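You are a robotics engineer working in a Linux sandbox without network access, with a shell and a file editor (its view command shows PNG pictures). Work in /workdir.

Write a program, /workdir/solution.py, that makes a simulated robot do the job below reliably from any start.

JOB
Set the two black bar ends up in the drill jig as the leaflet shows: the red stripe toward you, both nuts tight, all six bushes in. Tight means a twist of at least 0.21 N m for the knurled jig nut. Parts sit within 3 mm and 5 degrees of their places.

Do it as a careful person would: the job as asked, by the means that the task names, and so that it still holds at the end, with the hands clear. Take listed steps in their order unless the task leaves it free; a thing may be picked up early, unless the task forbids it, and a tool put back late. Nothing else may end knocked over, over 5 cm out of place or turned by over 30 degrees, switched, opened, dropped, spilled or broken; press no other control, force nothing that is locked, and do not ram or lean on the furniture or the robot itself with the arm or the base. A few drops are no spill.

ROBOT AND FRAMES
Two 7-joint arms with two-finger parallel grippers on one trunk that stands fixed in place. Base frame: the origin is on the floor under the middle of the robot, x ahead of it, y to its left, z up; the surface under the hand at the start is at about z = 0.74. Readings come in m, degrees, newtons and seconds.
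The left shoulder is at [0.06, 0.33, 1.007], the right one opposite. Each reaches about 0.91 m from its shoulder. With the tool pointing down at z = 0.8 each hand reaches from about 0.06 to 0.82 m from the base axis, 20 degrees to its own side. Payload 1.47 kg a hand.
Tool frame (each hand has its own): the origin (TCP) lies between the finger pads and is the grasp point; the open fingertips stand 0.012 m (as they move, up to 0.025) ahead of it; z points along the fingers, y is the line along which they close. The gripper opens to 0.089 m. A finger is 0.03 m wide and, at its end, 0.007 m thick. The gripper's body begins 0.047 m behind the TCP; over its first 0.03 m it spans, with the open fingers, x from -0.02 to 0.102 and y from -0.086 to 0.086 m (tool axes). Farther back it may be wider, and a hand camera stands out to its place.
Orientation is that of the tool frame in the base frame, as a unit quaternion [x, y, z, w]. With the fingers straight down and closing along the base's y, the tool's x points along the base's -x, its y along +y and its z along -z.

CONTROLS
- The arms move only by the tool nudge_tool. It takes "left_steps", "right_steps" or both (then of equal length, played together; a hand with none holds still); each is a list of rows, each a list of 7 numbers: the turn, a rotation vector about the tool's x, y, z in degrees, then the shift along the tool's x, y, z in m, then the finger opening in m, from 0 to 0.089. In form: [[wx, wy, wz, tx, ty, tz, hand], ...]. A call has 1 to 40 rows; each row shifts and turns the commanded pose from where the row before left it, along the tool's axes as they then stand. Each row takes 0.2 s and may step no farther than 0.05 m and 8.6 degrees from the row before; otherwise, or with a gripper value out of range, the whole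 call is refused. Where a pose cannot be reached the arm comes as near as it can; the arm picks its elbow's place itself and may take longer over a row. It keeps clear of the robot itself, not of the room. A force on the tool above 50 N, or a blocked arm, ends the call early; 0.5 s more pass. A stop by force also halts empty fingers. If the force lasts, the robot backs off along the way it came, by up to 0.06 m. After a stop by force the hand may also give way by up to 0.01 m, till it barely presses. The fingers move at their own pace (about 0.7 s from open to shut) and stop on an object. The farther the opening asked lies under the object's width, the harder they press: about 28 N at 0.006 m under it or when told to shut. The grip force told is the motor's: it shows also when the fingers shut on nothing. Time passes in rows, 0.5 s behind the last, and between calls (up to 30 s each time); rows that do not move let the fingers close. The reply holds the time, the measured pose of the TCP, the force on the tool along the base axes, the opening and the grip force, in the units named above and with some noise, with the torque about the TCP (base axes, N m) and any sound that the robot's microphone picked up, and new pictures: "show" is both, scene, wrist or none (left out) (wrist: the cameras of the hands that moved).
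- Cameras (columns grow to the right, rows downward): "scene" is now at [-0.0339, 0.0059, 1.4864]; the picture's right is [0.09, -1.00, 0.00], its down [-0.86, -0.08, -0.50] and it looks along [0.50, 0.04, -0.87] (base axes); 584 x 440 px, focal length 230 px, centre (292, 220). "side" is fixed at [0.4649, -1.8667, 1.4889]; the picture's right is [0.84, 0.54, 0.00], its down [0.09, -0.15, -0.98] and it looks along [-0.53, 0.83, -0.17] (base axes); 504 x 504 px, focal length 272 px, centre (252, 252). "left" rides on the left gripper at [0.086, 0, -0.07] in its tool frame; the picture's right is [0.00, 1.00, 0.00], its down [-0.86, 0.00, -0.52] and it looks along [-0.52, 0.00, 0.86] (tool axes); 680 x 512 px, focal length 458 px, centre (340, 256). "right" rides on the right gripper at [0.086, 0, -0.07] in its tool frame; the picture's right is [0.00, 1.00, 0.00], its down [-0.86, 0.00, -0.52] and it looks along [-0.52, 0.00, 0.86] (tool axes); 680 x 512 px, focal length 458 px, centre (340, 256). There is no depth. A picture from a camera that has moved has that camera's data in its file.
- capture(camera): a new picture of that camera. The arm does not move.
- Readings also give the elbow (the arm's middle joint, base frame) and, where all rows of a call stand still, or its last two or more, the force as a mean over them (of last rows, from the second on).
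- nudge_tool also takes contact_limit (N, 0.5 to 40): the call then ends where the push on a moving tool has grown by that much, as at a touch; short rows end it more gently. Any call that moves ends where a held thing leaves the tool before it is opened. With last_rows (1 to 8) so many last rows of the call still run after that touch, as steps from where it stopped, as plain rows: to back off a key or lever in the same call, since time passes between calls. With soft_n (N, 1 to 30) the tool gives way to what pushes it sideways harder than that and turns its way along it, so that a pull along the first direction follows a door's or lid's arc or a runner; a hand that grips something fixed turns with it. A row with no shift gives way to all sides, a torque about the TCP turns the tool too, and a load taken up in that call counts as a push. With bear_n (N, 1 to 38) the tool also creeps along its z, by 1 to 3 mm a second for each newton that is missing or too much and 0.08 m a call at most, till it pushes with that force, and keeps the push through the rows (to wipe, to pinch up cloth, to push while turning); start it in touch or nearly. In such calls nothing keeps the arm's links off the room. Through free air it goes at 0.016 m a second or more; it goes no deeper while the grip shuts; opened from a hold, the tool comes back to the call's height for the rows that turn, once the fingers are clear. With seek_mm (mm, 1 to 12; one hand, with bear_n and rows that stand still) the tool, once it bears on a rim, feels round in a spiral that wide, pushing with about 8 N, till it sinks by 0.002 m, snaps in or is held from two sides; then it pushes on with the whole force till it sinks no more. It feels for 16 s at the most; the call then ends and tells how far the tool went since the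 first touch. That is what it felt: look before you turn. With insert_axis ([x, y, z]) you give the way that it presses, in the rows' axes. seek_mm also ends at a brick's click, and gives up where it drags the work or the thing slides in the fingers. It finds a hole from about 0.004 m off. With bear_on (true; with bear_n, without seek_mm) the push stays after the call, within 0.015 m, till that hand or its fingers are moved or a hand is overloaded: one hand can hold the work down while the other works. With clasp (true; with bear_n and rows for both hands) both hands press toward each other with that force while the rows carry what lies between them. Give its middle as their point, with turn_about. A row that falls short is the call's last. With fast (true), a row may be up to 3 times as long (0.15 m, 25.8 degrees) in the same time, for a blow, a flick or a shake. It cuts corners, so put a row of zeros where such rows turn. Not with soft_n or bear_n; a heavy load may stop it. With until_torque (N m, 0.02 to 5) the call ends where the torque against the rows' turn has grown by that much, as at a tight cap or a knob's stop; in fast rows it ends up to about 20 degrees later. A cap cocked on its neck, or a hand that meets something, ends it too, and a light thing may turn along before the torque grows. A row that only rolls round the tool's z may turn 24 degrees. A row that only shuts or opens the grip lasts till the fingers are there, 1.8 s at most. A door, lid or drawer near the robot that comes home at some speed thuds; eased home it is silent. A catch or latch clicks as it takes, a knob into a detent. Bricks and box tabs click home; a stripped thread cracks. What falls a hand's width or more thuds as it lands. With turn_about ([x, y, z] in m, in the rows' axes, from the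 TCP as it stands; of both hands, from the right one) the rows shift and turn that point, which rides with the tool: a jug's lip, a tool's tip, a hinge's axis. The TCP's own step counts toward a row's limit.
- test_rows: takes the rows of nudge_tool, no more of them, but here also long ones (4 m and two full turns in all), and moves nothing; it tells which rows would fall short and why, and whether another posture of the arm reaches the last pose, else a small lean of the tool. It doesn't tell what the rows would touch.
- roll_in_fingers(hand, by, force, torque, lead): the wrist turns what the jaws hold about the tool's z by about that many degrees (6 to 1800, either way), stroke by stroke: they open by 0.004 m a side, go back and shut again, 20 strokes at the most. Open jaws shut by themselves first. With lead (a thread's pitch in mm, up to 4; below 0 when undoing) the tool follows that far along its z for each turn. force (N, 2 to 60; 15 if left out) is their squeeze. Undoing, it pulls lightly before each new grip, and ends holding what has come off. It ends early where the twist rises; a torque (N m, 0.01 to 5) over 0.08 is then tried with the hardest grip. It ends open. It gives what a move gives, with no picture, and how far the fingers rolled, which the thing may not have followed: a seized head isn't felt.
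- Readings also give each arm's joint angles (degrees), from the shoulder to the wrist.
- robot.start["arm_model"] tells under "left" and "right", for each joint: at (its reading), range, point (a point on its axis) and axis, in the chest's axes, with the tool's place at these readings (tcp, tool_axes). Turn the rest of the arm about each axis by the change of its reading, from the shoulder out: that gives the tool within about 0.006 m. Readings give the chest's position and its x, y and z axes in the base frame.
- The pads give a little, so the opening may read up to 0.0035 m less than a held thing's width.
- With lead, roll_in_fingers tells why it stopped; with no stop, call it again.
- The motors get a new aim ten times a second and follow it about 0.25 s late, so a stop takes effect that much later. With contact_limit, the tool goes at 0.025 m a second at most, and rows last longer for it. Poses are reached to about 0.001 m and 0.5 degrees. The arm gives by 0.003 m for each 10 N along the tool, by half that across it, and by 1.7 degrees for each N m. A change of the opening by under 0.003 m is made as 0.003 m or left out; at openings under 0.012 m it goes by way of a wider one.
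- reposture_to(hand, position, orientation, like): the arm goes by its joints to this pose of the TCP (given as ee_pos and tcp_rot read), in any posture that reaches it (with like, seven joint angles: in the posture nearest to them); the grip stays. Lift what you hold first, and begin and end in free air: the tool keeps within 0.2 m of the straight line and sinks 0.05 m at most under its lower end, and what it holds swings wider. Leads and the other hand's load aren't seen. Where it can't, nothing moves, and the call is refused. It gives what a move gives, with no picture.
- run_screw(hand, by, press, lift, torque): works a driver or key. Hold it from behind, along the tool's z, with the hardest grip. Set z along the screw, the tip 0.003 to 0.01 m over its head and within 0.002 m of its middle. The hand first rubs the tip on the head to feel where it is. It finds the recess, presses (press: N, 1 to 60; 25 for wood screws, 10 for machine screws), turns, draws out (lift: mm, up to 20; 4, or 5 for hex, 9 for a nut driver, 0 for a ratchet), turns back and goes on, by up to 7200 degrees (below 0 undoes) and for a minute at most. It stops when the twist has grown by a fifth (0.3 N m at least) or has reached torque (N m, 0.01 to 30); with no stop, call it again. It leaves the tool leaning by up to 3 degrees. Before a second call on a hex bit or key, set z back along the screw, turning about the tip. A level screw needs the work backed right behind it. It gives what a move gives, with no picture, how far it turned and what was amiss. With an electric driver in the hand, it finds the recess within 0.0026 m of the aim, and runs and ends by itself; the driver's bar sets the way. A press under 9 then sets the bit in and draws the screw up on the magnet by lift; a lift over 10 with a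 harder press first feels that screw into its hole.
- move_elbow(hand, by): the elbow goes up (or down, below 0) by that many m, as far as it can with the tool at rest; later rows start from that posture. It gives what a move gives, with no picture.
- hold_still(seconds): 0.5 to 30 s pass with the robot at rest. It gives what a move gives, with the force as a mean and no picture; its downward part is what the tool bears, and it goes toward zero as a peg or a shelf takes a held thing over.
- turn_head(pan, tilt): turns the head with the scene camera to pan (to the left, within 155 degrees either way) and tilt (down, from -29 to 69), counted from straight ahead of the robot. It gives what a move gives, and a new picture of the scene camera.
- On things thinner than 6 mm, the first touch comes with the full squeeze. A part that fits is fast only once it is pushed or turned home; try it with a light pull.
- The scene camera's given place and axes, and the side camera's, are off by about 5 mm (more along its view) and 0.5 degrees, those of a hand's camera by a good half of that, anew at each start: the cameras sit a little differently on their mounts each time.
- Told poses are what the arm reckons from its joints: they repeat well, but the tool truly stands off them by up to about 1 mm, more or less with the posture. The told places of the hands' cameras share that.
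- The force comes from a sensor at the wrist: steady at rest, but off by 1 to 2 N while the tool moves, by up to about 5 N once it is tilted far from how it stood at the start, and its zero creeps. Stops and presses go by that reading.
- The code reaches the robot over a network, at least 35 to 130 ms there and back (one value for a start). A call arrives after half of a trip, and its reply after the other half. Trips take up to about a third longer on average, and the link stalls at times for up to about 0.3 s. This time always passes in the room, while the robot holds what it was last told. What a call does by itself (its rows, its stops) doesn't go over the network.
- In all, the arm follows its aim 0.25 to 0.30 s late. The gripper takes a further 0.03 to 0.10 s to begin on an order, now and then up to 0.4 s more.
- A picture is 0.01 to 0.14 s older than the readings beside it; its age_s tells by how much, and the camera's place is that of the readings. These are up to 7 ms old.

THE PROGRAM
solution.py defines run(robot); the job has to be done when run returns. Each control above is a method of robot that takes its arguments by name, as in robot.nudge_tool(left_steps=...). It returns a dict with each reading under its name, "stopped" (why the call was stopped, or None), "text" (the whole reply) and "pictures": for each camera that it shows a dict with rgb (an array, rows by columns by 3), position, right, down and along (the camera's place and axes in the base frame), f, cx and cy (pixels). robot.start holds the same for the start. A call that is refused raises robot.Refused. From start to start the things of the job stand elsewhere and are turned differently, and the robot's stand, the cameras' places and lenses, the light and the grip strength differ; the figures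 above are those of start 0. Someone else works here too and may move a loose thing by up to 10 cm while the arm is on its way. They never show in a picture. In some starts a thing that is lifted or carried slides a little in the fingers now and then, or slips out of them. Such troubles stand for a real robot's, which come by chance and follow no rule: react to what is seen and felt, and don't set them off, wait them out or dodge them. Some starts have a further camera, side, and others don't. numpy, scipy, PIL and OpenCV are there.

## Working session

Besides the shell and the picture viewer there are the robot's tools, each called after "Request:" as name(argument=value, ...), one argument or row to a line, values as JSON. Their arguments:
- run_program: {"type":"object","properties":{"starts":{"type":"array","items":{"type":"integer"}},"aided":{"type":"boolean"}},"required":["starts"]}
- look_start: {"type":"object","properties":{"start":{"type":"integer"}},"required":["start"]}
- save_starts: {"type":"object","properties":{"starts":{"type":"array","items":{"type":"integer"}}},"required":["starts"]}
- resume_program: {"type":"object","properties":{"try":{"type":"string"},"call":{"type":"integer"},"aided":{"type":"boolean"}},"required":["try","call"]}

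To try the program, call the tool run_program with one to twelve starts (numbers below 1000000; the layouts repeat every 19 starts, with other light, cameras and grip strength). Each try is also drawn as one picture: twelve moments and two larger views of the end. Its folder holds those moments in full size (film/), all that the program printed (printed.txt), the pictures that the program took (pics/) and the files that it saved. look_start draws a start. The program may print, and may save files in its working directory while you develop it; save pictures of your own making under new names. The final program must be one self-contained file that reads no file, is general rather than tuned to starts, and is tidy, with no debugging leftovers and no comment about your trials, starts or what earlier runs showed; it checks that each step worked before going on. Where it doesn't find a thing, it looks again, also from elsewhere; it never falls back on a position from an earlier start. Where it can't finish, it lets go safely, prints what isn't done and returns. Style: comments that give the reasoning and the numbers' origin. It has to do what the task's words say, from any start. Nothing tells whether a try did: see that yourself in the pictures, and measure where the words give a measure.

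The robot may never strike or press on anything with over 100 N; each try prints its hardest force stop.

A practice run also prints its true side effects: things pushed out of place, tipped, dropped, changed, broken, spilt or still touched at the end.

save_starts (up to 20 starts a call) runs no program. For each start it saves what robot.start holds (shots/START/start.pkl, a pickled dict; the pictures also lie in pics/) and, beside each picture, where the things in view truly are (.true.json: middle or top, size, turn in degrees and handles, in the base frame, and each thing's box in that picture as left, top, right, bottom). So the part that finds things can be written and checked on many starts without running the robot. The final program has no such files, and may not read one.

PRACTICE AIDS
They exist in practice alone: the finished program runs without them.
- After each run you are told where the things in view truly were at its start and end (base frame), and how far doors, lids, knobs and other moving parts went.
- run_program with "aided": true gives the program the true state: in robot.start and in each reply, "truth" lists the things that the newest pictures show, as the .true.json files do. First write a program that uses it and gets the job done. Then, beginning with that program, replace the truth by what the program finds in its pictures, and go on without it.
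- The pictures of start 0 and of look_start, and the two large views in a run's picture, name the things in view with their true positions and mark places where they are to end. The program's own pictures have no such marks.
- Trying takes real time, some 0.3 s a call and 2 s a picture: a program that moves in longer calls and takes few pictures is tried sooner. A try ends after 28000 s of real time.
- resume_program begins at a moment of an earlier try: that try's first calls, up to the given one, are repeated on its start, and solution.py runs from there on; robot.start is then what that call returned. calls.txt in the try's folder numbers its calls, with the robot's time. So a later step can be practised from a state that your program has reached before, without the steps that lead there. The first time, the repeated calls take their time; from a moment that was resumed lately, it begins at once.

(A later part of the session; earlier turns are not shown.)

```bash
        if hand.part:                   # with no free spot in reach, it goes on what lies below
            hand.feel(at_height(hand.aim, BENCH), 4 * MM, 4)
            hand.let_go(None)
        hand.set_fingers(max(hand.opening, hand.read("width") + 7 * MM))
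        self.rise()


def run(robot):
    job = Job(robot)
    try:
        job.work()
    except Trouble as trouble:
        print(f"Giving up, since {trouble}.  Not done: {'; '.join(map(str, job.todo))}.")
        with suppress(Trouble):
            job.free_hand()
    with suppress(Trouble):
        job.hand.park()
EOF
cat > /tmp/e.py <<'EOF'
import sys; sys.path.insert(0,'/workdir')
from ed import *
sub('p8_job.py',"            hanging = inverse(hand.grip.tool)\n","")
sub('p8_job.py','"""Sets down what the hand holds, the way it hangs in the fingers, and lifts the hand clear."""','"""Sets down what the hand holds, and lifts the hand clear."""')
sub('p0_head.py','from dataclasses import dataclass\nfrom functools import cache, cached_property\n','from contextlib import suppress\nfrom dataclasses import dataclass\nfrom functools import cache, cached_property\nfrom itertools import product\n')
sub('p0_head.py','''    """A step didn't work; the text says what was seen or felt."""
''','''    """A step didn't work; the text says what was seen or felt."""


class Lost(Trouble):
    """A part has got away, and may lie anyhow."""


class OutOfReach(Trouble):
    """An arm can't get to a pose, and hasn't tried to."""
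''')
sub('p0_head.py','def turn_between(','''def upright(frame):
    return frame[2, 2] > 0.9


def lowest(shape, frame):
    return apply(frame, shape.corners)[:, 2].min()


def turn_between(''')
sub('p2_shapes.py','''    @cached_property
    def corners(self):''','''    def gap(self, points):
        """How far the nearest of many points lies outside, if that is under 20 mm."""
        near = (points > self.corners.min(0) - 0.02) & (points < self.corners.max(0) + 0.02)
        return self.outside(points[near.all(1)]).min(initial=0.02)

    @cached_property
    def corners(self):''')
sub('p2_shapes.py','shape.box((-16, 16), (side * half','shape.box((-15, 15), (side * half')
sub('p2_shapes.py','''    """The fingers with the gripper's body and the camera."""
    return (finger_shape(opening).box((-30, 30), (-53, 53), (-130, -47))
''','''    """The fingers with the gripper's body, the wrist, and the camera with its box."""
    return (finger_shape(opening).box((-30, 30), (-53, 53), (-130, -47)).post(-230, -130, 48, outline=False)
''')
sub('p3_view.py','''    def covered(self, things, grown=0):
        """The pixels that things cover."""
        mask = np.zeros(self.rgb.shape[:2], np.uint8)
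        for thing in things:
            for corners, _ in thing.shape.solids:
                pixels = np.clip(self.project(apply(thing.frame, corners))[0], -2000, 2000)
                cv2.fillConvexPoly(mask, cv2.convexHull((pixels * 16).round().astype(np.int32)), 1, shift=4)
''','''    def covered(self, things, grown=0, above=0.0):
        """The pixels that things cover, leaving out those of their solids that don't rise above a height."""
        mask = np.zeros(self.rgb.shape[:2], np.uint8)
        for thing in things:
            for corners in (apply(thing.frame, corners) for corners, _ in thing.shape.solids):
                if corners[:, 2].max() > above + 3 * MM:
                    pixels = np.clip(self.project(corners)[0], -2000, 2000)
                    cv2.fillConvexPoly(mask, cv2.convexHull((pixels * 16).round().astype(np.int32)), 1, shift=4)
''')
sub('p4_fit.py','free = [view.clear & ~view.covered(known, 2) for view in views]','free = [view.clear & ~view.covered(known, 2, lowest(shape, stances[0])) for view in views]')
sub('p4_fit.py','''    counts = np.zeros((2, 2))
''','''    counts, others = np.zeros((2, 2)), [other for other in known if other is not thing]
''')
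sub('p4_fit.py','~view.covered([other for other in known if other is not thing], 2)','~view.covered(others, 2, lowest(thing.shape, thing.frame))')
sub('p5_rig.py','''            self.let_go(None)
            raise Trouble(f"the {part} has left the fingers")''','''            self.let_go(None)
            self.aim = self.tool
            raise Lost(f"the {part} has left the fingers")''')
sub('p5_rig.py','raise Trouble(f"the {self.name} arm finds no clear way','raise OutOfReach(f"the {self.name} arm finds no clear way')
sub('p5_rig.py','gaps, lowest = self.gaps(','gaps, heights = self.gaps(')
sub('p5_rig.py','and lowest.min() > min(OVER_ALL, lowest[0] - MM)','and heights.min() > min(OVER_ALL, heights[0] - MM)')
sub('p5_rig.py','''    def look(self):''','''    def look(self):''')
s=open('/workdir/d_log.py').read()
s=s.replace("if who in('refit','expect'): who","if who in('refit','fit'): who").replace("'carry_out','reach_for','insert','put_down','take_stock'","'carry_out','reach_for','insert','put_down','survey'").replace("name=='take_stock'","name=='survey'").replace("[(str(p),(p.frame[:3,3]*1e3).round().astype(int).tolist()) for p","[(str(p),(p.frame[:3,3]*1e3).round().astype(int).tolist())+(() if upright(p.frame) else (p.frame[2,:3].round(2).tolist(),)) for p").replace("            self.start_views=[]; b=","            if self.vacant is not None: self.start_views=[]\n            b=").replace("if name=='carry_out':\n","if name=='carry_out' and self.vacant is not None:\n")
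open('/workdir/d_log.py','w').write(s)
EOF
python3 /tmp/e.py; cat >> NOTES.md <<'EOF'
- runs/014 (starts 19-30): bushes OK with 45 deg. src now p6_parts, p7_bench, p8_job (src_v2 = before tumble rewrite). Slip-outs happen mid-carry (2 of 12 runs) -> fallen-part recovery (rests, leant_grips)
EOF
cat > t2.py <<'EOF'
from lib import *
def note(*a): pass
class J(Job):
    line=''
    def take(s,part,hand,grip,frame):
        G=part.kind.grips; k=[g is grip for g in G]; s.hand.cur=s.cur=part
        s.line+=' '+part.kind.name[:3]+':'+hand.name[0]+(str(k.index(True)) if any(k) else 'L%d'%round(np.degrees(np.arccos(-(frame@grip.tool)[2,2]))))
    def put_down(s,spot): s.line+='>(%d,%d%s)'%(spot[0,3]*1e3,spot[1,3]*1e3,'' if upright(spot) else ' side'); s.cur.frame=spot
    def insert(s,base,seat): s.cur.base=base; s.cur.place=seat.copy()
    def confirm(s,part,z,allowed): part.frame=at_height(part.frame,z)
    def withdraw(s,*a): pass
    def tighten(s,step):
        nut=min(s.seated,key=lambda part: distance(part.frame,s.jig.frame@step.seat)); s.line+=' T' if s.plan(nut,nut.frame,nut.frame) else ' [noT]'
    def overview(s,a): return s.V[2:6]
    def views_from(s,tools): return s.V[6:10]
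def offline(d):
    i=int(d.split('start')[1])%19; raw=pickle.load(open(d+'/views.pkl','rb')); job=J(Fake(i)); cams={h.name:h.camera for h in job.hands}
    for c in cams.values(): c.wood=None
    job.V=[View(p,cams[h],T,w) for h,p,T,w,_ in raw[:10]]; job.start_views=job.V[:2]; job.V[0].colour; job.V[1].colour
    job.survey(0,None); job.left.travel(tool_pose(.45,.1,.94,180)); return job
if __name__=='__main__':
  for d in sorted(glob.glob('runs/00[67]_start*')+glob.glob('runs/014_start*')):
    i=int(d.split('start')[1])
    if len(sys.argv)>1 and str(i) not in sys.argv[1:]: continue
    t0=time.time(); job=offline(d); job.line='%d n%d: '%(i,len(job.parts))
    while job.todo:
        step=job.todo[0]
        try:
            if step.kind is BAR: job.clear_the_way()
            job.tighten(step) if step.tighten else job.bring(step)
        except Trouble as e: job.line+=' [%s]'%e
        del job.todo[0]
    print(job.line.replace(':l0','').replace(':l1','').replace(':l3',''),'%.0fs'%(time.time()-t0),flush=True)
EOF
export OPENBLAS_NUM_THREADS=1; (python3 t2.py 0 7 10 11 13 15 17 > /tmp/1.txt 2>&1 & python3 t2.py 2 4 6 8 9 20 22 24 > /tmp/2.txt 2>&1; wait); cat /tmp/1.txt /tmp/2.txt | cut -c1-200
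```

```text
0 n19:  spi spi sad sad bar:l2 bar:l2 sle sle bri was:r0 was nut nut T T T sma:l4 sma mid mid lar lar 18s
7 n19:  spi:r0 spi sad sad bar:l2 bar:l2 sle sle bri was:r0 was nut nut T T T sma:r5 sma mid mid lar lar 21s
10 n19:  spi spi sad sad bar:l2 bar:l2 sle sle bri:l6 was was nut nut T T T sma:l5 sma:l4 mid mid lar lar 20s
11 n19:  spi spi sad sad bar:l2 bar:r0 sle sle bri:l7 was was nut nut T T T sma:l2 sma:l4 mid mid lar lar 21s
13 n19:  spi spi sad sad nut>(640,160) bar:l2 bar:l2 sle sle:r0 bri:l4 was was nut nut T T T sma:l2 sma:l4 mid mid lar lar 21s
15 n19:  spi spi sad sad nut>(560,240) bar:l2 bar:l2 sle sle bri:l5 was was nut nut:r0 T T T sma sma:l4 mid mid lar lar 18s
17 n19:  spi spi sad sad>(640,-19) sad bar:l2 bar:l2 sle sle bri:l7 was was nut nut T T T sma:l4 sma:l4 mid mid lar lar 19s
2 n19:  spi spi sad sad bar:l2 bar:l2 sle sle bri:l7 was was nut nut T T T sma:l2 sma:l4 mid mid lar lar 19s
4 n19:  spi spi sad sad bar:l2 bar:l2 sle sle bri:l9 was:r0 was nut nut T T T sma:l4 sma mid mid lar lar 20s
6 n19:  spi spi sad sad nut>(600,240) bar:l2 bar:l2 sle sle bri1 was was nut nut:r0 T T T sma:l5 sma:l4 mid mid lar lar 23s
8 n19:  spi spi sad sad bar:l2 bar:l2 sle sle bri was was nut nut T T T sma sma:l5 mid mid lar lar 19s
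9 n19:  spi spi sad sad bar:l2 bar sle sle bri:l9 was was nut nut T T T sma:l4 sma:l4 mid mid lar lar 20s
20 n19:  spi spi sad sad bar:l2 bar:l2 sle sle bri0 was was nut nut T T T sma:l5 sma mid mid lar lar 18s
22 n19:  spi spi sad sad bar:l2 bar:l2 sle sle bri:l6 was was nut nut T T T sma:l4 sma:l4 mid mid lar lar 17s
24 n19:  spi:r0 spi sad sad bar:l2 bar:l2 sle sle bri:l9 was:r0 was nut nut T T T sma:l5 sma:l4 mid mid lar lar 18s
```

```bash
cd /workdir && ls && ls src && wc -l src/* && cat build.py d_log.py
```

```text
base.py
build.py
cal003.pkl
d_collect.py
d_log.py
d_servo.py
dev.py
e_drop.py
e_peck.py
e_yaw.py
ed.py
geo.py
kin.py
lib.py
m_arm.py
m_grip.py
m_jig.py
m_parts.py
mont.py
pics
runs
shots
solution.py
src
src_v1
src_v2
start0
t1.py
t10.py
t2.py
t3.py
t4.py
t5.py
t6.py
t7.py
t8.py
t9.py
t_arm.py
t_col.py
t_find.py
t_lay.py
t_room.py
t_stats.py
v
p0_head.py
p1_arm.py
p2_shapes.py
p3_view.py
p4_fit.py
p5_rig.py
p6_parts.py
p7_bench.py
p8_job.py
   91 src/p0_head.py
   96 src/p1_arm.py
  242 src/p2_shapes.py
  125 src/p3_view.py
  158 src/p4_fit.py
  204 src/p5_rig.py
  189 src/p6_parts.py
  203 src/p7_bench.py
  310 src/p8_job.py
 1618 total
import sys,glob,base64
args=[a for a in sys.argv[1:] if ':' not in a]
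parts=sorted(glob.glob('/workdir/src/p*.py'))+args
text='\n\n'.join(open(p).read().strip('\n')+'\n' for p in parts)
for a in sys.argv[1:]:
    if ':' in a:    # RUN:CALL embeds the saved state for resume_program
        d,c=a.split(':'); f=glob.glob(f'/workdir/runs/{d}*/state_{c}.z')[0]
        text+=f'\n_CALL={c}\n_STATE={base64.b64encode(open(f,"rb").read())!r}\n'
open('/workdir/solution.py','w').write(text)
# ---- development logging (not part of the final program)
import pickle as _pickle, sys as _sys, time as _time, io as _io, base64 as _b64, zlib as _zlib, builtins as _bi
_log=open('log.txt','w'); _views=[]; _fits=[]; _n=[0]; _robot=[None]
np.set_printoptions(precision=2,suppress=True,linewidth=200)
def note(*a): _bi.print(*a,file=_log,flush=True)
def print(*a): _bi.print(*a); note('!! ',*a)
def _six(T): return np.r_[T[:3,3]*1e3,Rotation.from_matrix(T[:3,:3]).as_rotvec(degrees=True)]
class _Spy:
    def __init__(s,robot): s._r=robot; s.start=robot.start; s.Refused=robot.Refused; s.job=None
    def __getattr__(s,control):
        def call(**k):
            name=k.get('hand') or ('left' if 'left_steps' in k else 'right')
            try: r=getattr(s._r,control)(**k)
            except s.Refused as e: note('   REFUSED',control,e); raise
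            _n[0]+=1
            rows=k.get(name+'_steps'); opts={a:b for a,b in k.items() if not a.endswith('_steps') and a not in('position','orientation','like','hand')}
            st=str(r['stopped'] or '').replace("the force on the tool changed by as much as was asked; the commanded pose now lies on the row's line, as far along as the tool got",'TOUCH')
            extra={a:b for a,b in r.items() if a not in('pictures','truth','text','stopped','time') and not a.startswith(('left_','right_','chest','head','stopped in')) and 'joints allow' not in a and b}
            note('   c%d %s %s%s %s t%.0f'%(_n[0],name[0],control[:5],len(rows) if rows else '',opts or '',r['time']),(np.array(r[name+'_ee_pos'])*1e3).round(1),'F',np.array(r[name+'_force']),'w%.1f'%(r[name+'_width']*1e3),'q3 %.0f'%r[name+'_joint angles'][2],'STOP '+st if st else '',extra or '')
            if control=='roll_in_fingers' and r['stopped'] and 'rose to' not in r['stopped']: note('   TEXT',r['text'][:600])
            return r
        return call
_view=Hand.view
def _lview(self,reply):
    v=_view(self,reply); v.n=len(_views); _views.append((self.name,reply['pictures'][self.name],self.tool,float(self.read('width')),reply.get('truth'))); return v
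Hand.view=_lview
_fit=fit
def _name(t): return t.kind.name if hasattr(t,'kind') else 'jig' if t.shape is JIG else 'block' if t.shape is BLOCK else '?'
def fit(thing,views,slack,others=(),pivot=None,**k):
    F=thing.frame; q=_fit(thing,views,slack,others,pivot,**k); P=F if pivot is None else pivot
    who=_sys._getframe(1).f_code.co_name
    if who in('refit','fit'): who=_sys._getframe(2).f_code.co_name
    _fits.append(dict(who=who,name=_name(thing),views=[v.n for v in views],before=F,after=thing.frame,pivot=pivot,slack=slack,mount=views[0].camera.mount,others=[(_name(o),o.frame) for o in others if o is not thing],share=q,k=k))
    if who!='find': note('  f%d %s %s v%s share %.2f moved'%(len(_fits)-1,who,_name(thing),[v.n for v in views],q),_six(inverse(P)@thing.frame@inverse(F)@P),*(['agree %.2f'%agreement(thing,thing.kind.colour,views,others)] if who in() else []))
    return q
def _globals():
    G={k:v for k,v in globals().items() if isinstance(v,(Kind,Shape)) or (isinstance(v,type) and v.__module__==Job.__module__)}
    G.update({'step%d'%i:s for i,s in enumerate(STEPS)}); G.update({'shape '+s.kind.name:s.kind.shape for s in STEPS}); G['robot']=_robot[0]; return G
class _P(_pickle.Pickler):
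    def __init__(s,f): super().__init__(f); s.ids={id(v):k for k,v in _globals().items()}
    def persistent_id(s,o): return s.ids.get(id(o))
class _U(_pickle.Unpickler):
    def persistent_load(s,k): return _globals()[k]
def _wrap(cls,name):
    f=getattr(cls,name)
    def g(self,*a,**k):
        note('== %s'%name,*[str(x)+(str((x.frame[:3,3]*1e3).round(1)) if isinstance(x,Part) else '') for x in a if isinstance(x,(Part,Step))])
        if name=='carry_out' and self.vacant is not None:
            if self.vacant is not None: self.start_views=[]
            b=_io.BytesIO(); _P(b).dump(self); open('state_%d.z'%_n[0],'wb').write(_zlib.compress(b.getvalue())); note('   state',_n[0])
        r=f(self,*a,**k)
        if name=='survey': note('   stock',[(str(p),(p.frame[:3,3]*1e3).round().astype(int).tolist())+(() if upright(p.frame) else (p.frame[2,:3].round(2).tolist(),)) for p in self.parts if p.base is None])
        return r
    setattr(cls,name,g)
for _m in ('carry_out','reach_for','insert','put_down','survey','move_aside','free_hand'): _wrap(Job,_m)
_run=run
def run(robot):
    global Job
    robot=_robot[0]=_Spy(robot)
    if '_STATE' in globals():
        _n[0]=_CALL; job=_U(_io.BytesIO(_zlib.decompress(_b64.b64decode(_STATE)))).load(); job.left.readings.update(robot.start)
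        _new=Job.__new__; _init=Job.__init__
        Job.__init__=lambda self,robot: self.__dict__.update(job.__dict__)
    try: _run(robot)
    finally: _pickle.dump(_views,open('views.pkl','wb')); _pickle.dump(_fits,open('fits.pkl','wb'))
```

```bash
cd /workdir && cat src/p0* src/p1* src/p2* src/p3*
```

```text
"""Sets two black bar ends up in the drill jig, in the order of the leaflet.

Everything is found with the two hand cameras: colour gives a part's rough
place, and its edges, fitted to a model of its shape, give the exact one.
Lengths are in metres and poses are 4 x 4 matrices in the base frame.  The
parts' and the gripper's sizes were measured in close pictures of them.
"""
from contextlib import suppress
from dataclasses import dataclass
from functools import cache, cached_property
from itertools import product

import cv2
import numpy as np
from scipy.spatial import ConvexHull, cKDTree
from scipy.spatial.transform import Rotation

MM = 0.001
BENCH = 0.74                # height of the bench top
HANDS = ("left", "right")
UP = np.array([0.0, 0.0, 1.0])


class Trouble(Exception):
    """A step didn't work; the text says what was seen or felt."""


class Lost(Trouble):
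    """A part has got away, and may lie anyhow."""


class OutOfReach(Trouble):
    """An arm can't get to a pose, and hasn't tried to."""


# --------------------------------------------------------------------- poses

def pose(x=0.0, y=0.0, z=0.0, yaw=0.0, pitch=0.0, roll=0.0):
    """A shift, and turns in degrees about z, then the new y, then the new x."""
    out = np.eye(4)
    out[:3, :3] = Rotation.from_euler("ZYX", [yaw, pitch, roll], degrees=True).as_matrix()
    out[:3, 3] = x, y, z
    return out


def tool_pose(x, y, z, yaw=0.0, lean=0.0):
    """Fingers down, the camera facing along yaw; lean lowers the camera's look."""
    return pose(x, y, z, yaw, lean) @ np.diag([-1.0, 1.0, -1.0, 1.0])


def shifted(frame, shift):
    out = frame.copy()
    out[:3, 3] += shift
    return out


def at_height(frame, z):
    return shifted(frame, UP * (z - frame[2, 3]))


def apply(frame, points):
    return points @ frame[:3, :3].T + frame[:3, 3]


def inverse(frame):
    return np.linalg.inv(frame)


def yaw_of(frame):
    return np.degrees(np.arctan2(frame[1, 0], frame[0, 0]))


def upright(frame):
    return frame[2, 2] > 0.9


def lowest(shape, frame):
    return apply(frame, shape.corners)[:, 2].min()


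def turn_between(first, second):
    """The turn from one pose to another, in degrees about the first one's axes."""
    return Rotation.from_matrix(first[:3, :3].T @ second[:3, :3]).as_rotvec(degrees=True)


def distance(first, second):
    return np.linalg.norm(first[:3, 3] - second[:3, 3])


def unit(vectors):
    return vectors / np.maximum(np.linalg.norm(vectors, axis=-1, keepdims=True), 1e-12)
# ---------------------------------------------------------------------- arms

def tip_length(opening):
    """How far the fingertips stand ahead of the TCP: they swing on 55 mm links."""
    return np.sqrt(0.055 ** 2 - (opening / 2 - 0.009) ** 2) - 0.030


def hand_balls(opening):
    """Balls (x, y, z, radius in the tool frame) that enclose the hand."""
    half, tip = opening / 2, tip_length(opening)
    balls = [(-0.042, 0, -0.100, 0.028), (0.088, 0, -0.075, 0.024)]     # back box, camera
    for side in (1, -1):
        balls += [(0, side * (half + 0.004), tip - 0.014, 0.017),       # finger
                  (0, side * (half + 0.026), tip - 0.068, 0.025),       # knuckle
                  (0, side * 0.022, -0.075, 0.036), (0, side * 0.012, -0.125, 0.043)]
    return np.array(balls)


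class Arm:
    """One arm's kinematics, for many postures at a time (angles in radians)."""

    # The third joint's angle sets where the elbow is; these are the ones tried.
    SWIVELS = np.radians([0, 20, -20, 40, -40, 60, -60, 80, -80])

    def __init__(self, start, hand):
        model = start["arm_model"][hand]
        chest, origin = np.array(start["chest axes"]).T, np.array(start["chest position"])
        self.zero = np.radians(model["at"])
        self.limits = np.radians(model["range"])
        self.points = np.array(model["point"]) @ chest.T + origin
        self.axes = unit(np.array(model["axis"]) @ chest.T)
        self.shoulder = self.points[1]
        self.tool = np.eye(4)
        self.tool[:3, :3] = Rotation.from_matrix(chest @ np.array(model["tool_axes"]).T).as_matrix()
        self.tool[:3, 3] = chest @ model["tcp"] + origin

    def forward(self, angles):
        """The tool's poses, and a point on and the direction of each joint's axis."""
        frames = np.tile(np.eye(4), (len(angles), 1, 1))
        points, axes = [], []
        for joint, (point, axis) in enumerate(zip(self.points, self.axes)):
            points.append(frames[:, :3, :3] @ point + frames[:, :3, 3])
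            axes.append(frames[:, :3, :3] @ axis)
            cross = np.cross(np.eye(3), axis)
            by = (angles[:, joint] - self.zero[joint])[:, None, None]
            step = np.tile(np.eye(4), (len(angles), 1, 1))
            step[:, :3, :3] += np.sin(by) * cross + (1 - np.cos(by)) * (cross @ cross)
            step[:, :3, 3] = point - step[:, :3, :3] @ point
            frames = frames @ step
        return frames @ self.tool, np.stack(points, 1), np.stack(axes, 1)

    def postures(self, goals):
        """Angles [goal, swivel, joint] that reach the goals, and which of them do."""
        shape = (len(goals), len(self.SWIVELS))
        goals = np.repeat(np.array(goals), shape[1], axis=0)
        away = goals[:, :2, 3] - self.shoulder[:2]
        angles = np.tile(np.radians([0.0, 15, 0, 100, 0, 65, 0]), (len(goals), 1))
        angles[:, 2] = np.tile(self.SWIVELS, shape[0])
        angles[:, 0] = self.axes[0, 2] * np.arctan2(away[:, 1], away[:, 0]) - angles[:, 2]
        for count in range(30):
            tools, points, axes = self.forward(angles)
            turn = Rotation.from_matrix(goals[:, :3, :3] @ tools[:, :3, :3].transpose(0, 2, 1))
            miss = np.hstack([goals[:, :3, 3] - tools[:, :3, 3], 0.3 * turn.as_rotvec()])
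            if count == 0:              # the wrist alone takes up the yaw
                angles[:, 6] = (turn.as_rotvec() * axes[:, 6]).sum(1)
                continue
            moves = np.concatenate([np.cross(axes, tools[:, None, :3, 3] - points), 0.3 * axes], 2)
            moves[:, 2] = 0
            square = moves.transpose(0, 2, 1) @ moves + 1e-4 * np.eye(6)
            step = (moves @ np.linalg.solve(square, miss[..., None]))[..., 0]
            angles += step * np.minimum(1, 0.4 / (np.abs(step).max(1, keepdims=True) + 1e-12))
        angles = (angles + np.pi) % (2 * np.pi) - np.pi
        # Stay 3 degrees off the stops, so that fine moves remain possible, and
        # keep the elbow bent: near the stretched arm (under 30 degrees) it is clumsy.
        spare = np.minimum(angles - self.limits[:, 0], self.limits[:, 1] - angles).min(1)
        good = (np.abs(miss).max(1) < 2e-4) & (spare > np.radians(3)) & (angles[:, 3] > np.radians(30))
        return angles.reshape(*shape, 7), good.reshape(shape)

    def balls(self, angles, carried):
        """Centres [posture, ball, 3] and radii of the arm and of balls on the tool."""
        tools, points, axes = self.forward(angles)
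        shoulder, upper, elbow, wrist, flange = (points[:, i] for i in (1, 2, 3, 4, 6))
        along = axes[:, 4] * np.sign(((wrist - elbow) * axes[:, 4]).sum(1))[:, None]
        corner = wrist - 0.3425 * along             # where the forearm's axis begins
        head = flange - 0.097 * tools[:, :3, 2]     # the top of the last joint
        # The links bulge out sideways at the joints, each to one side of the arm.
        links = [(shoulder, 0.09), (0.7 * shoulder + 0.3 * upper + 0.06 * axes[:, 1], 0.065),
                 (0.3 * shoulder + 0.7 * upper, 0.06), (elbow - 0.03 * axes[:, 3], 0.06),
                 (elbow + 0.07 * axes[:, 3], 0.06), (corner + 0.06 * axes[:, 3], 0.06),
                 (corner + 0.09 * along, 0.065), (corner + 0.18 * along, 0.055),
                 (wrist - 0.07 * along - 0.055 * axes[:, 5], 0.055),
                 (wrist - 0.06 * axes[:, 5], 0.055), (wrist + 0.012 * axes[:, 5], 0.052),
                 (head + 0.008 * axes[:, 5], 0.052), (flange - 0.03 * tools[:, :3, 2], 0.046)]
        on_tool = carried[:, :3] @ tools[:, :3, :3].transpose(0, 2, 1) + tools[:, None, :3, 3]
        centres = np.concatenate([np.stack([c for c, _ in links], 1), on_tool], 1)
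        return centres, np.concatenate([[r for _, r in links], carried[:, 3]])
# -------------------------------------------------------------------- shapes

class Shape:
    """A rigid thing, given in mm: convex solids, and the edges that show in pictures."""

    def __init__(self):
        self.solids, self.rods = [], []
        self.points = self.tangents = self.facing = np.zeros((0, 3))

    def solid(self, corners):
        corners = np.array(corners, float) * MM
        self.solids.append((corners, np.unique(ConvexHull(corners).equations.round(7), axis=0)))
        return self

    def box(self, xs, ys, zs):
        return self.solid([(x, y, z) for x in xs for y in ys for z in zs])

    def rod(self, start, end, radius, outline=True):
        """A cylinder; its outline is an edge that depends on where it is seen from."""
        start, end = np.array(start, float), np.array(end, float)
        ring = radius * self._circle(end - start, 20)
        if outline:
            self.rods.append((start * MM, end * MM, radius * MM))
        return self.solid(np.vstack([start + ring, end + ring]))

    def post(self, low, high, radius, outline=True):
        return self.rod((0, 0, low), (0, 0, high), radius, outline)

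    def rim(self, centre, radius, axis=UP, side=0):
        """A round edge; with side (1 or -1) it counts only when seen from that way along its axis."""
        axis = unit(np.array(axis, float))
        ring = self._circle(axis, int(16 + 2.5 * radius))
        return self._edge((centre + radius * ring) * MM, np.cross(axis, ring), side * axis)

    def line(self, *corners):
        """Straight edges from corner to corner."""
        corners = np.array(corners, float)
        for start, end in zip(corners, corners[1:]):
            count = int(2 * np.sqrt(np.linalg.norm(end - start)))
            points = start + np.outer((np.arange(count) + 1) / (count + 1), end - start)
            self._edge(points * MM, np.tile(unit(end - start), (count, 1)))
        return self

    def rectangle(self, xs, ys, z):
        return self.line(*[(xs[i], ys[j], z) for i, j in ((0, 0), (1, 0), (1, 1), (0, 1), (0, 0))])

    def _edge(self, points, tangents, facing=(0, 0, 0)):
        self.points = np.vstack([self.points, points])
        self.tangents = np.vstack([self.tangents, tangents])
        self.facing = np.vstack([self.facing, np.tile(facing, (len(points), 1))])
        return self

    @staticmethod
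    def _circle(axis, count):
        first = unit(np.cross(axis, (0.0, 1.0, 0.0)))
        angles = np.linspace(0, 2 * np.pi, count, endpoint=False)
        return np.outer(np.cos(angles), first) + np.outer(np.sin(angles), np.cross(unit(axis), first))

    def outside(self, points):
        """How far points lie outside of the solids (less than that off a corner; below 0 inside)."""
        return np.min([(planes[:, :3] @ points.T + planes[:, 3:]).max(0) for _, planes in self.solids], axis=0)

    def gap(self, points):
        """How far the nearest of many points lies outside, if that is under 20 mm."""
        near = (points > self.corners.min(0) - 0.02) & (points < self.corners.max(0) + 0.02)
        return self.outside(points[near.all(1)]).min(initial=0.02)

    @cached_property
    def corners(self):
        return np.vstack([corners for corners, _ in self.solids])

    @cached_property
    def skin(self):
        """Points about 2.5 mm apart all over the solids, to keep the fingers clear of."""
        points = []
        for corners, _ in self.solids:
            for a, b, c in corners[ConvexHull(corners).simplices]:
                count = int(max(np.linalg.norm(v) for v in (b - a, c - a, c - b)) / (2.5 * MM)) + 2
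                u, v = (grid.ravel() for grid in np.meshgrid(*[np.linspace(0, 1, count)] * 2))
                inside = u + v < 1.001
                points.append(a + np.outer(u[inside], b - a) + np.outer(v[inside], c - a))
        points = np.vstack(points)
        return points[np.unique((points / (2 * MM)).round(), axis=0, return_index=True)[1]]

    def edges(self, eye):
        """Points on the edges that are seen from eye, and the edges' directions there."""
        faced = ((eye - self.points) * self.facing).sum(1) >= 0
        points, tangents = [self.points[faced]], [self.tangents[faced]]
        for start, end, radius in self.rods:
            axis = unit(end - start)
            toward = eye - start - axis * ((eye - start) @ axis)
            slant = radius / np.linalg.norm(toward)
            if slant < 0.5:             # else it is seen end on
                count = int(2 * np.sqrt(np.linalg.norm(end - start) / MM))
                spine = start + np.outer((np.arange(count) + 1) / (count + 1), end - start)
                beside = np.sqrt(1 - slant ** 2) * np.cross(axis, unit(toward))
                points += [spine + radius * (slant * unit(toward) + side * beside) for side in (1, -1)]
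                tangents += [np.tile(axis, (2 * count, 1))]
        points, tangents = np.vstack(points), np.vstack(tangents)
        seen = ~self.hides(points, eye, -0.25 * MM)
        return points[seen], tangents[seen]

    def hides(self, points, eye, grown):
        """Which lines of sight, from the points to eye, pass through the solids."""
        hidden = np.zeros(len(points), bool)
        for _, planes in self.solids:
            outside = points @ planes[:, :3].T + planes[:, 3] - grown
            rate = (eye - points) @ planes[:, :3].T
            cross = -outside / np.where(np.abs(rate) < 1e-12, 1e-12, rate)
            enter = np.where(rate < 0, cross, 0).max(1)
            leave = np.where(rate >= 0, cross, 1).min(1)
            hidden |= np.maximum(enter, 0) < np.minimum(leave, 1)
        return hidden


class Thing:
    """A shape, and where it is.  It goes along with its base: a thing it sits in, or a hand."""

    def __init__(self, shape, frame, base=None):
        self.shape, self.base = shape, base
        self.frame = frame

    @property
    def frame(self):
        return self.place if self.base is None else self.base.frame @ self.place

    @frame.setter
    def frame(self, frame):
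        self.place = frame if self.base is None else inverse(self.base.frame) @ frame

    def pass_to(self, base):
        frame, self.base = self.frame, base
        self.frame = frame

    @property
    def skin(self):
        return apply(self.frame, self.shape.skin)

    def hides(self, points, eye, grown):
        back = inverse(self.frame)
        return self.shape.hides(apply(back, points), apply(back, eye), grown)


def finger_shape(opening):
    """The fingers and their links, in the tool frame."""
    half, tip = opening / 2 / MM, tip_length(opening) / MM
    shape = Shape()
    for side in (1, -1):
        shape.box((-15, 15), (side * half, side * (half + 7)), (tip - 42, tip))
        shape.box((-8, 8), (side * half, side * (half + 13)), (tip - 42, tip - 10))
        shape.solid([(x, side * (half + y), tip - z) for x in (-15, 15)
                     for y, z in ((0, 38), (17, 38), (50, 62), (40, 80), (-8, 70))])
    return shape


@cache
def hand_shape(opening):
    """The fingers with the gripper's body, the wrist, and the camera with its box."""
    return (finger_shape(opening).box((-30, 30), (-53, 53), (-130, -47)).post(-230, -130, 48, outline=False)
            .box((-57, -30), (-30, 30), (-118, -80)).box((30, 105), (-14, 14), (-110, -58)))


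# The jig's frame lies in the middle of the base's top, x away from the robot.
# A part's frame lies in the middle of its underside.
JIG_TOP = BENCH + 20 * MM
HOLE_X, POCKET_X, LANE_Y = -37.5, 14.5, 35      # spigot hole and saddle pocket of a bar end
STUD_Y, STUD_TOP = 82, 71                       # the studs stand beside the pockets
BLOCK_TOP = BENCH + 21 * MM


def jig_shape():
    shape = Shape().box((-62.5, 62.5), (-100, 100), (-20, 0)).rectangle((-62.5, 62.5), (-100, 100), 0)
    for side in (1, -1):
        lane, stud = side * LANE_Y, side * STUD_Y
        shape.rim((HOLE_X, lane, 0), 6.2)
        shape.rectangle((POCKET_X - 15.5, POCKET_X + 15.5), (lane - 22.5, lane + 22.5), 0)
        shape.rod((POCKET_X, stud, 0), (POCKET_X, stud, STUD_TOP - 1), 4)
        shape.rim((POCKET_X, stud, STUD_TOP), 3)
    return shape


def plate_shape():
    shape = Shape().box((-28, 28), (-97, 97), (0, 12)).rectangle((-28, 28), (-97, 97), 12)
    shape.line((-28, -20, 12), (-18, -20, 12), (-18, 20, 12), (-28, 20, 12))    # the red stripe
    for side in (1, -1):
        shape.rim((0, side * STUD_Y, 12), 4.5)
        for x, radius in ((-18, 6.2), (0, 5.2), (18, 4.2)):
            shape.rim((x, side * LANE_Y, 12), radius)
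    return shape


def saddle_shape():
    """The groove runs along x."""
    shape = Shape()
    for side in (1, -1):
        section = [(0, 0), (side * 22, 0), (side * 22, 28), (side * 13.8, 28), (0, 13.8)]
        shape.solid([(x, y, z) for x in (-15, 15) for y, z in section])
        for x in (-15, 15):
            shape.line(*[(x, y, z) for y, z in section])
        for y, z in section[1:4]:
            shape.line((-15, y, z), (15, y, z))
    return shape


def bar_shape():
    """The frame lies under the clamp ring; the tube runs along x and bends up by 40 degrees."""
    shape = Shape().post(0, 24, 16.3).rim((0, 0, 24), 16.1).rim((0, 0, 24), 12)
    shape.box((-28, -15), (-8, 8), (3, 21))                                     # the clamp's lugs
    knee, rise = np.array([98.2, 0, 12.5]), np.array([0.76, 0, 0.65])
    shape.rod((17, 0, 12.5), knee - (12, 0, 0), 11).rod(knee + 10 * rise, knee + 44 * rise, 11)
    shape.rod(knee - (12, 0, 0), knee + 10 * rise, 10.5, outline=False)
    return shape.rim(knee + 45.4 * rise, 9.8, rise)


def ring_shape(low, high, radius, bore, chamfer=0.5):
    """A bored cylinder.  An end shows by its flat face, or from behind by the chamfer's rim."""
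    shape = Shape().post(low + chamfer, high - chamfer, radius).post(low, high, radius - chamfer, outline=False)
    for z, out in ((low, -1), (high, 1)):
        shape.rim((0, 0, z), radius - chamfer, side=out).rim((0, 0, z), bore, side=out)
        shape.rim((0, 0, z - out * chamfer), radius, side=-out)
    return shape


def nut_shape():
    return ring_shape(5, 17, 14.7, 5, chamfer=0.7).post(0, 5, 10, outline=False)


def bush_shape(radius, bore):
    """A head 11 mm tall on a pin as long, which is 2 mm less in radius and has a 1 mm chamfer."""
    shape = ring_shape(11, 22, radius, bore).post(1, 11, radius - 2).post(0, 1, radius - 3, outline=False)
    return shape.rim((0, 0, 1), radius - 2, side=1).rim((0, 0, 0), radius - 3, side=-1)


def spigot_shape():
    """A pin, a collar, and the post for the bar end's ring."""
    shape = Shape().post(0, 16, 6).post(16, 26, 15).post(26, 46, 11).post(46, 48, 9, outline=False)
    return shape.rim((0, 0, 48), 9).rim((0, 0, 25.7), 14.8)


JIG = jig_shape()
BLOCK = Shape().box((-18, 18), (-220, 220), (-21, 0)).rectangle((-18, 18), (-220, 220), 0)
STRIPE = Shape().box((-28, -18), (-20, 20), (11, 12))       # in the plate's frame
# ------------------------------------------------------------------ pictures

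class Camera:
    """What is learnt about a hand's camera in the course of the job."""

    def __init__(self):
        self.mount = np.eye(4)      # its true pose in the frame that the robot tells for it
        self.wood = None            # the bench's colour in it


class View:
    """One picture of a hand's camera."""

    def __init__(self, picture, camera, tool, opening):
        self.camera, self.tool = camera, tool
        self.fingers = Thing(finger_shape(opening), tool)
        self.rgb = cv2.GaussianBlur(np.asarray(picture["rgb"], np.float32), (0, 0), 0.7)
        self.focal = picture["f"]
        self.centre = np.array([picture["cx"], picture["cy"]]) - 0.5    # of pixel centres
        self.told = np.eye(4)
        axes = np.array([picture[name] for name in ("right", "down", "along")]).T
        self.told[:3, :3] = Rotation.from_matrix(axes).as_matrix()
        self.told[:3, 3] = picture["position"]

    @property
    def frame(self):
        return self.told @ self.camera.mount

    @property
    def eye(self):
        return self.frame[:3, 3]

    def project(self, points):
        """Pixels (column, row) and depths of points."""
        frame = self.frame
        local = (points - frame[:3, 3]) @ frame[:3, :3]
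        depth = np.maximum(local[..., 2], 1e-3)
        return local[..., :2] / depth[..., None] * self.focal + self.centre, depth

    def ground(self, pixels, z):
        """Where the lines of sight through pixels meet the height z."""
        flat = (np.asarray(pixels, float) - self.centre) / self.focal
        rays = np.concatenate([flat, np.ones_like(flat[..., :1])], -1) @ self.frame[:3, :3].T
        return self.eye + rays * (z - self.eye[2]) / rays[..., 2:]

    def inside(self, pixels, border=3):
        return ((pixels >= border) & (pixels < np.array(self.rgb.shape[1::-1]) - 1 - border)).all(-1)

    def on_map(self, mask, z):
        """For each cell of the map, at the height z, how far it lies in a mask (0 to 1)."""
        frame = self.frame
        lens = np.array([[self.focal, 0, self.centre[0]], [0, self.focal, self.centre[1]], [0, 0, 1]])
        plane = np.array([(0, CELL, 0), (CELL, 0, 0), MAP[0, 0] + UP * z - frame[:3, 3]]).T
        return cv2.warpPerspective(mask.astype(np.float32), lens @ frame[:3, :3].T @ plane, MAP.shape[1::-1],
                                   flags=cv2.INTER_LINEAR | cv2.WARP_INVERSE_MAP)

    def covered(self, things, grown=0, above=0.0):
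        """The pixels that things cover, leaving out those of their solids that don't rise above a height."""
        mask = np.zeros(self.rgb.shape[:2], np.uint8)
        for thing in things:
            for corners in (apply(thing.frame, corners) for corners, _ in thing.shape.solids):
                if corners[:, 2].max() > above + 3 * MM:
                    pixels = np.clip(self.project(corners)[0], -2000, 2000)
                    cv2.fillConvexPoly(mask, cv2.convexHull((pixels * 16).round().astype(np.int32)), 1, shift=4)
        return grow(mask, grown)

    @cached_property
    def clear(self):
        """The pixels that the hand's own fingers leave free (12 px: the mount may be off)."""
        return ~self.covered([self.fingers], 12)

    @cached_property
    def colour(self):
        """Per pixel log(R/G), log(G/B) and log brightness, less those of the bench.

        The two ratios stay the same in a shadow, and the bench takes out the
        camera's colour cast.  The bench is the commonest colour that is brownish.
        """
        logs = np.log(cv2.GaussianBlur(self.rgb, (0, 0), 0.7) + 3)
        colour = np.dstack([logs[..., 0] - logs[..., 1], logs[..., 1] - logs[..., 2], logs.mean(2)])
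        if self.camera.wood is None:
            free = colour[self.clear]
            counts, reds, yellows = np.histogram2d(free[:, 0], free[:, 1], 50, [[0.03, 0.53], [0.13, 0.63]])
            i, j = np.unravel_index(cv2.GaussianBlur(counts, (0, 0), 1.5).argmax(), counts.shape)
            wood = (np.abs(free[:, :2] - (reds[i], yellows[j])) < 0.05).all(1)
            self.camera.wood = np.median(free[wood], axis=0)
        return colour - self.camera.wood

    def mask(self, name):
        """The pixels of a colour.  The bench's own grain stays within 0.06 in both ratios."""
        red, yellow, bright = np.moveaxis(self.colour, 2, 0)
        grey = (yellow < -0.085) & (red > -0.26) & (red < 0.1)
        masks = {"any": lambda: True,
                 "bench": lambda: (np.abs(red) < 0.085) & (np.abs(yellow) < 0.085),
                 "green": lambda: red < -0.26,                          # the jig's base: -0.45
                 "red": lambda: (red > 0.3) & (yellow < 0.3),           # not orange or brass
                 "brass": lambda: (yellow > 0.35) & (red < 0.5),
                 "beech": lambda: (yellow > 0.045) & (yellow < 0.25) & (np.abs(red) < 0.12),
                 "black": lambda: grey & (bright < 0.3),                # its gloss gets that bright
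                 "metal": lambda: grey & (bright > -0.4)}               # and its shaded sides that dark
        return masks[name]() & self.clear


def grow(mask, by):
    """A mask grown by some pixels, or shrunk if that is negative."""
    disc = cv2.getStructuringElement(cv2.MORPH_ELLIPSE, (2 * abs(by) + 1,) * 2)
    return (cv2.dilate if by > 0 else cv2.erode)(mask.astype(np.uint8), disc) > 0


def blobs(mask, least):
    """The connected pieces of a mask that have at least so many pixels, the largest first."""
    count, labels, stats, _ = cv2.connectedComponentsWithStats(mask.astype(np.uint8))
    order = 1 + np.argsort(-stats[1:, cv2.CC_STAT_AREA])
    return [labels == i for i in order if stats[i, cv2.CC_STAT_AREA] >= least]


# A map of the bench, with a cell every 2 mm, over all that the arms can reach.
CELL = 2 * MM
MAP = np.stack(np.meshgrid(np.arange(0.1, 0.9, CELL), np.arange(-0.5, 0.7, CELL), [0.0],
                           indexing="ij"), -1)[:, :, 0]


def chart(views, name, z):
    """The cells of the map that have a colour in any of the views, at the height z."""
    return np.any([view.on_map(view.mask(name), z) > 0.5 for view in views], axis=0)
```

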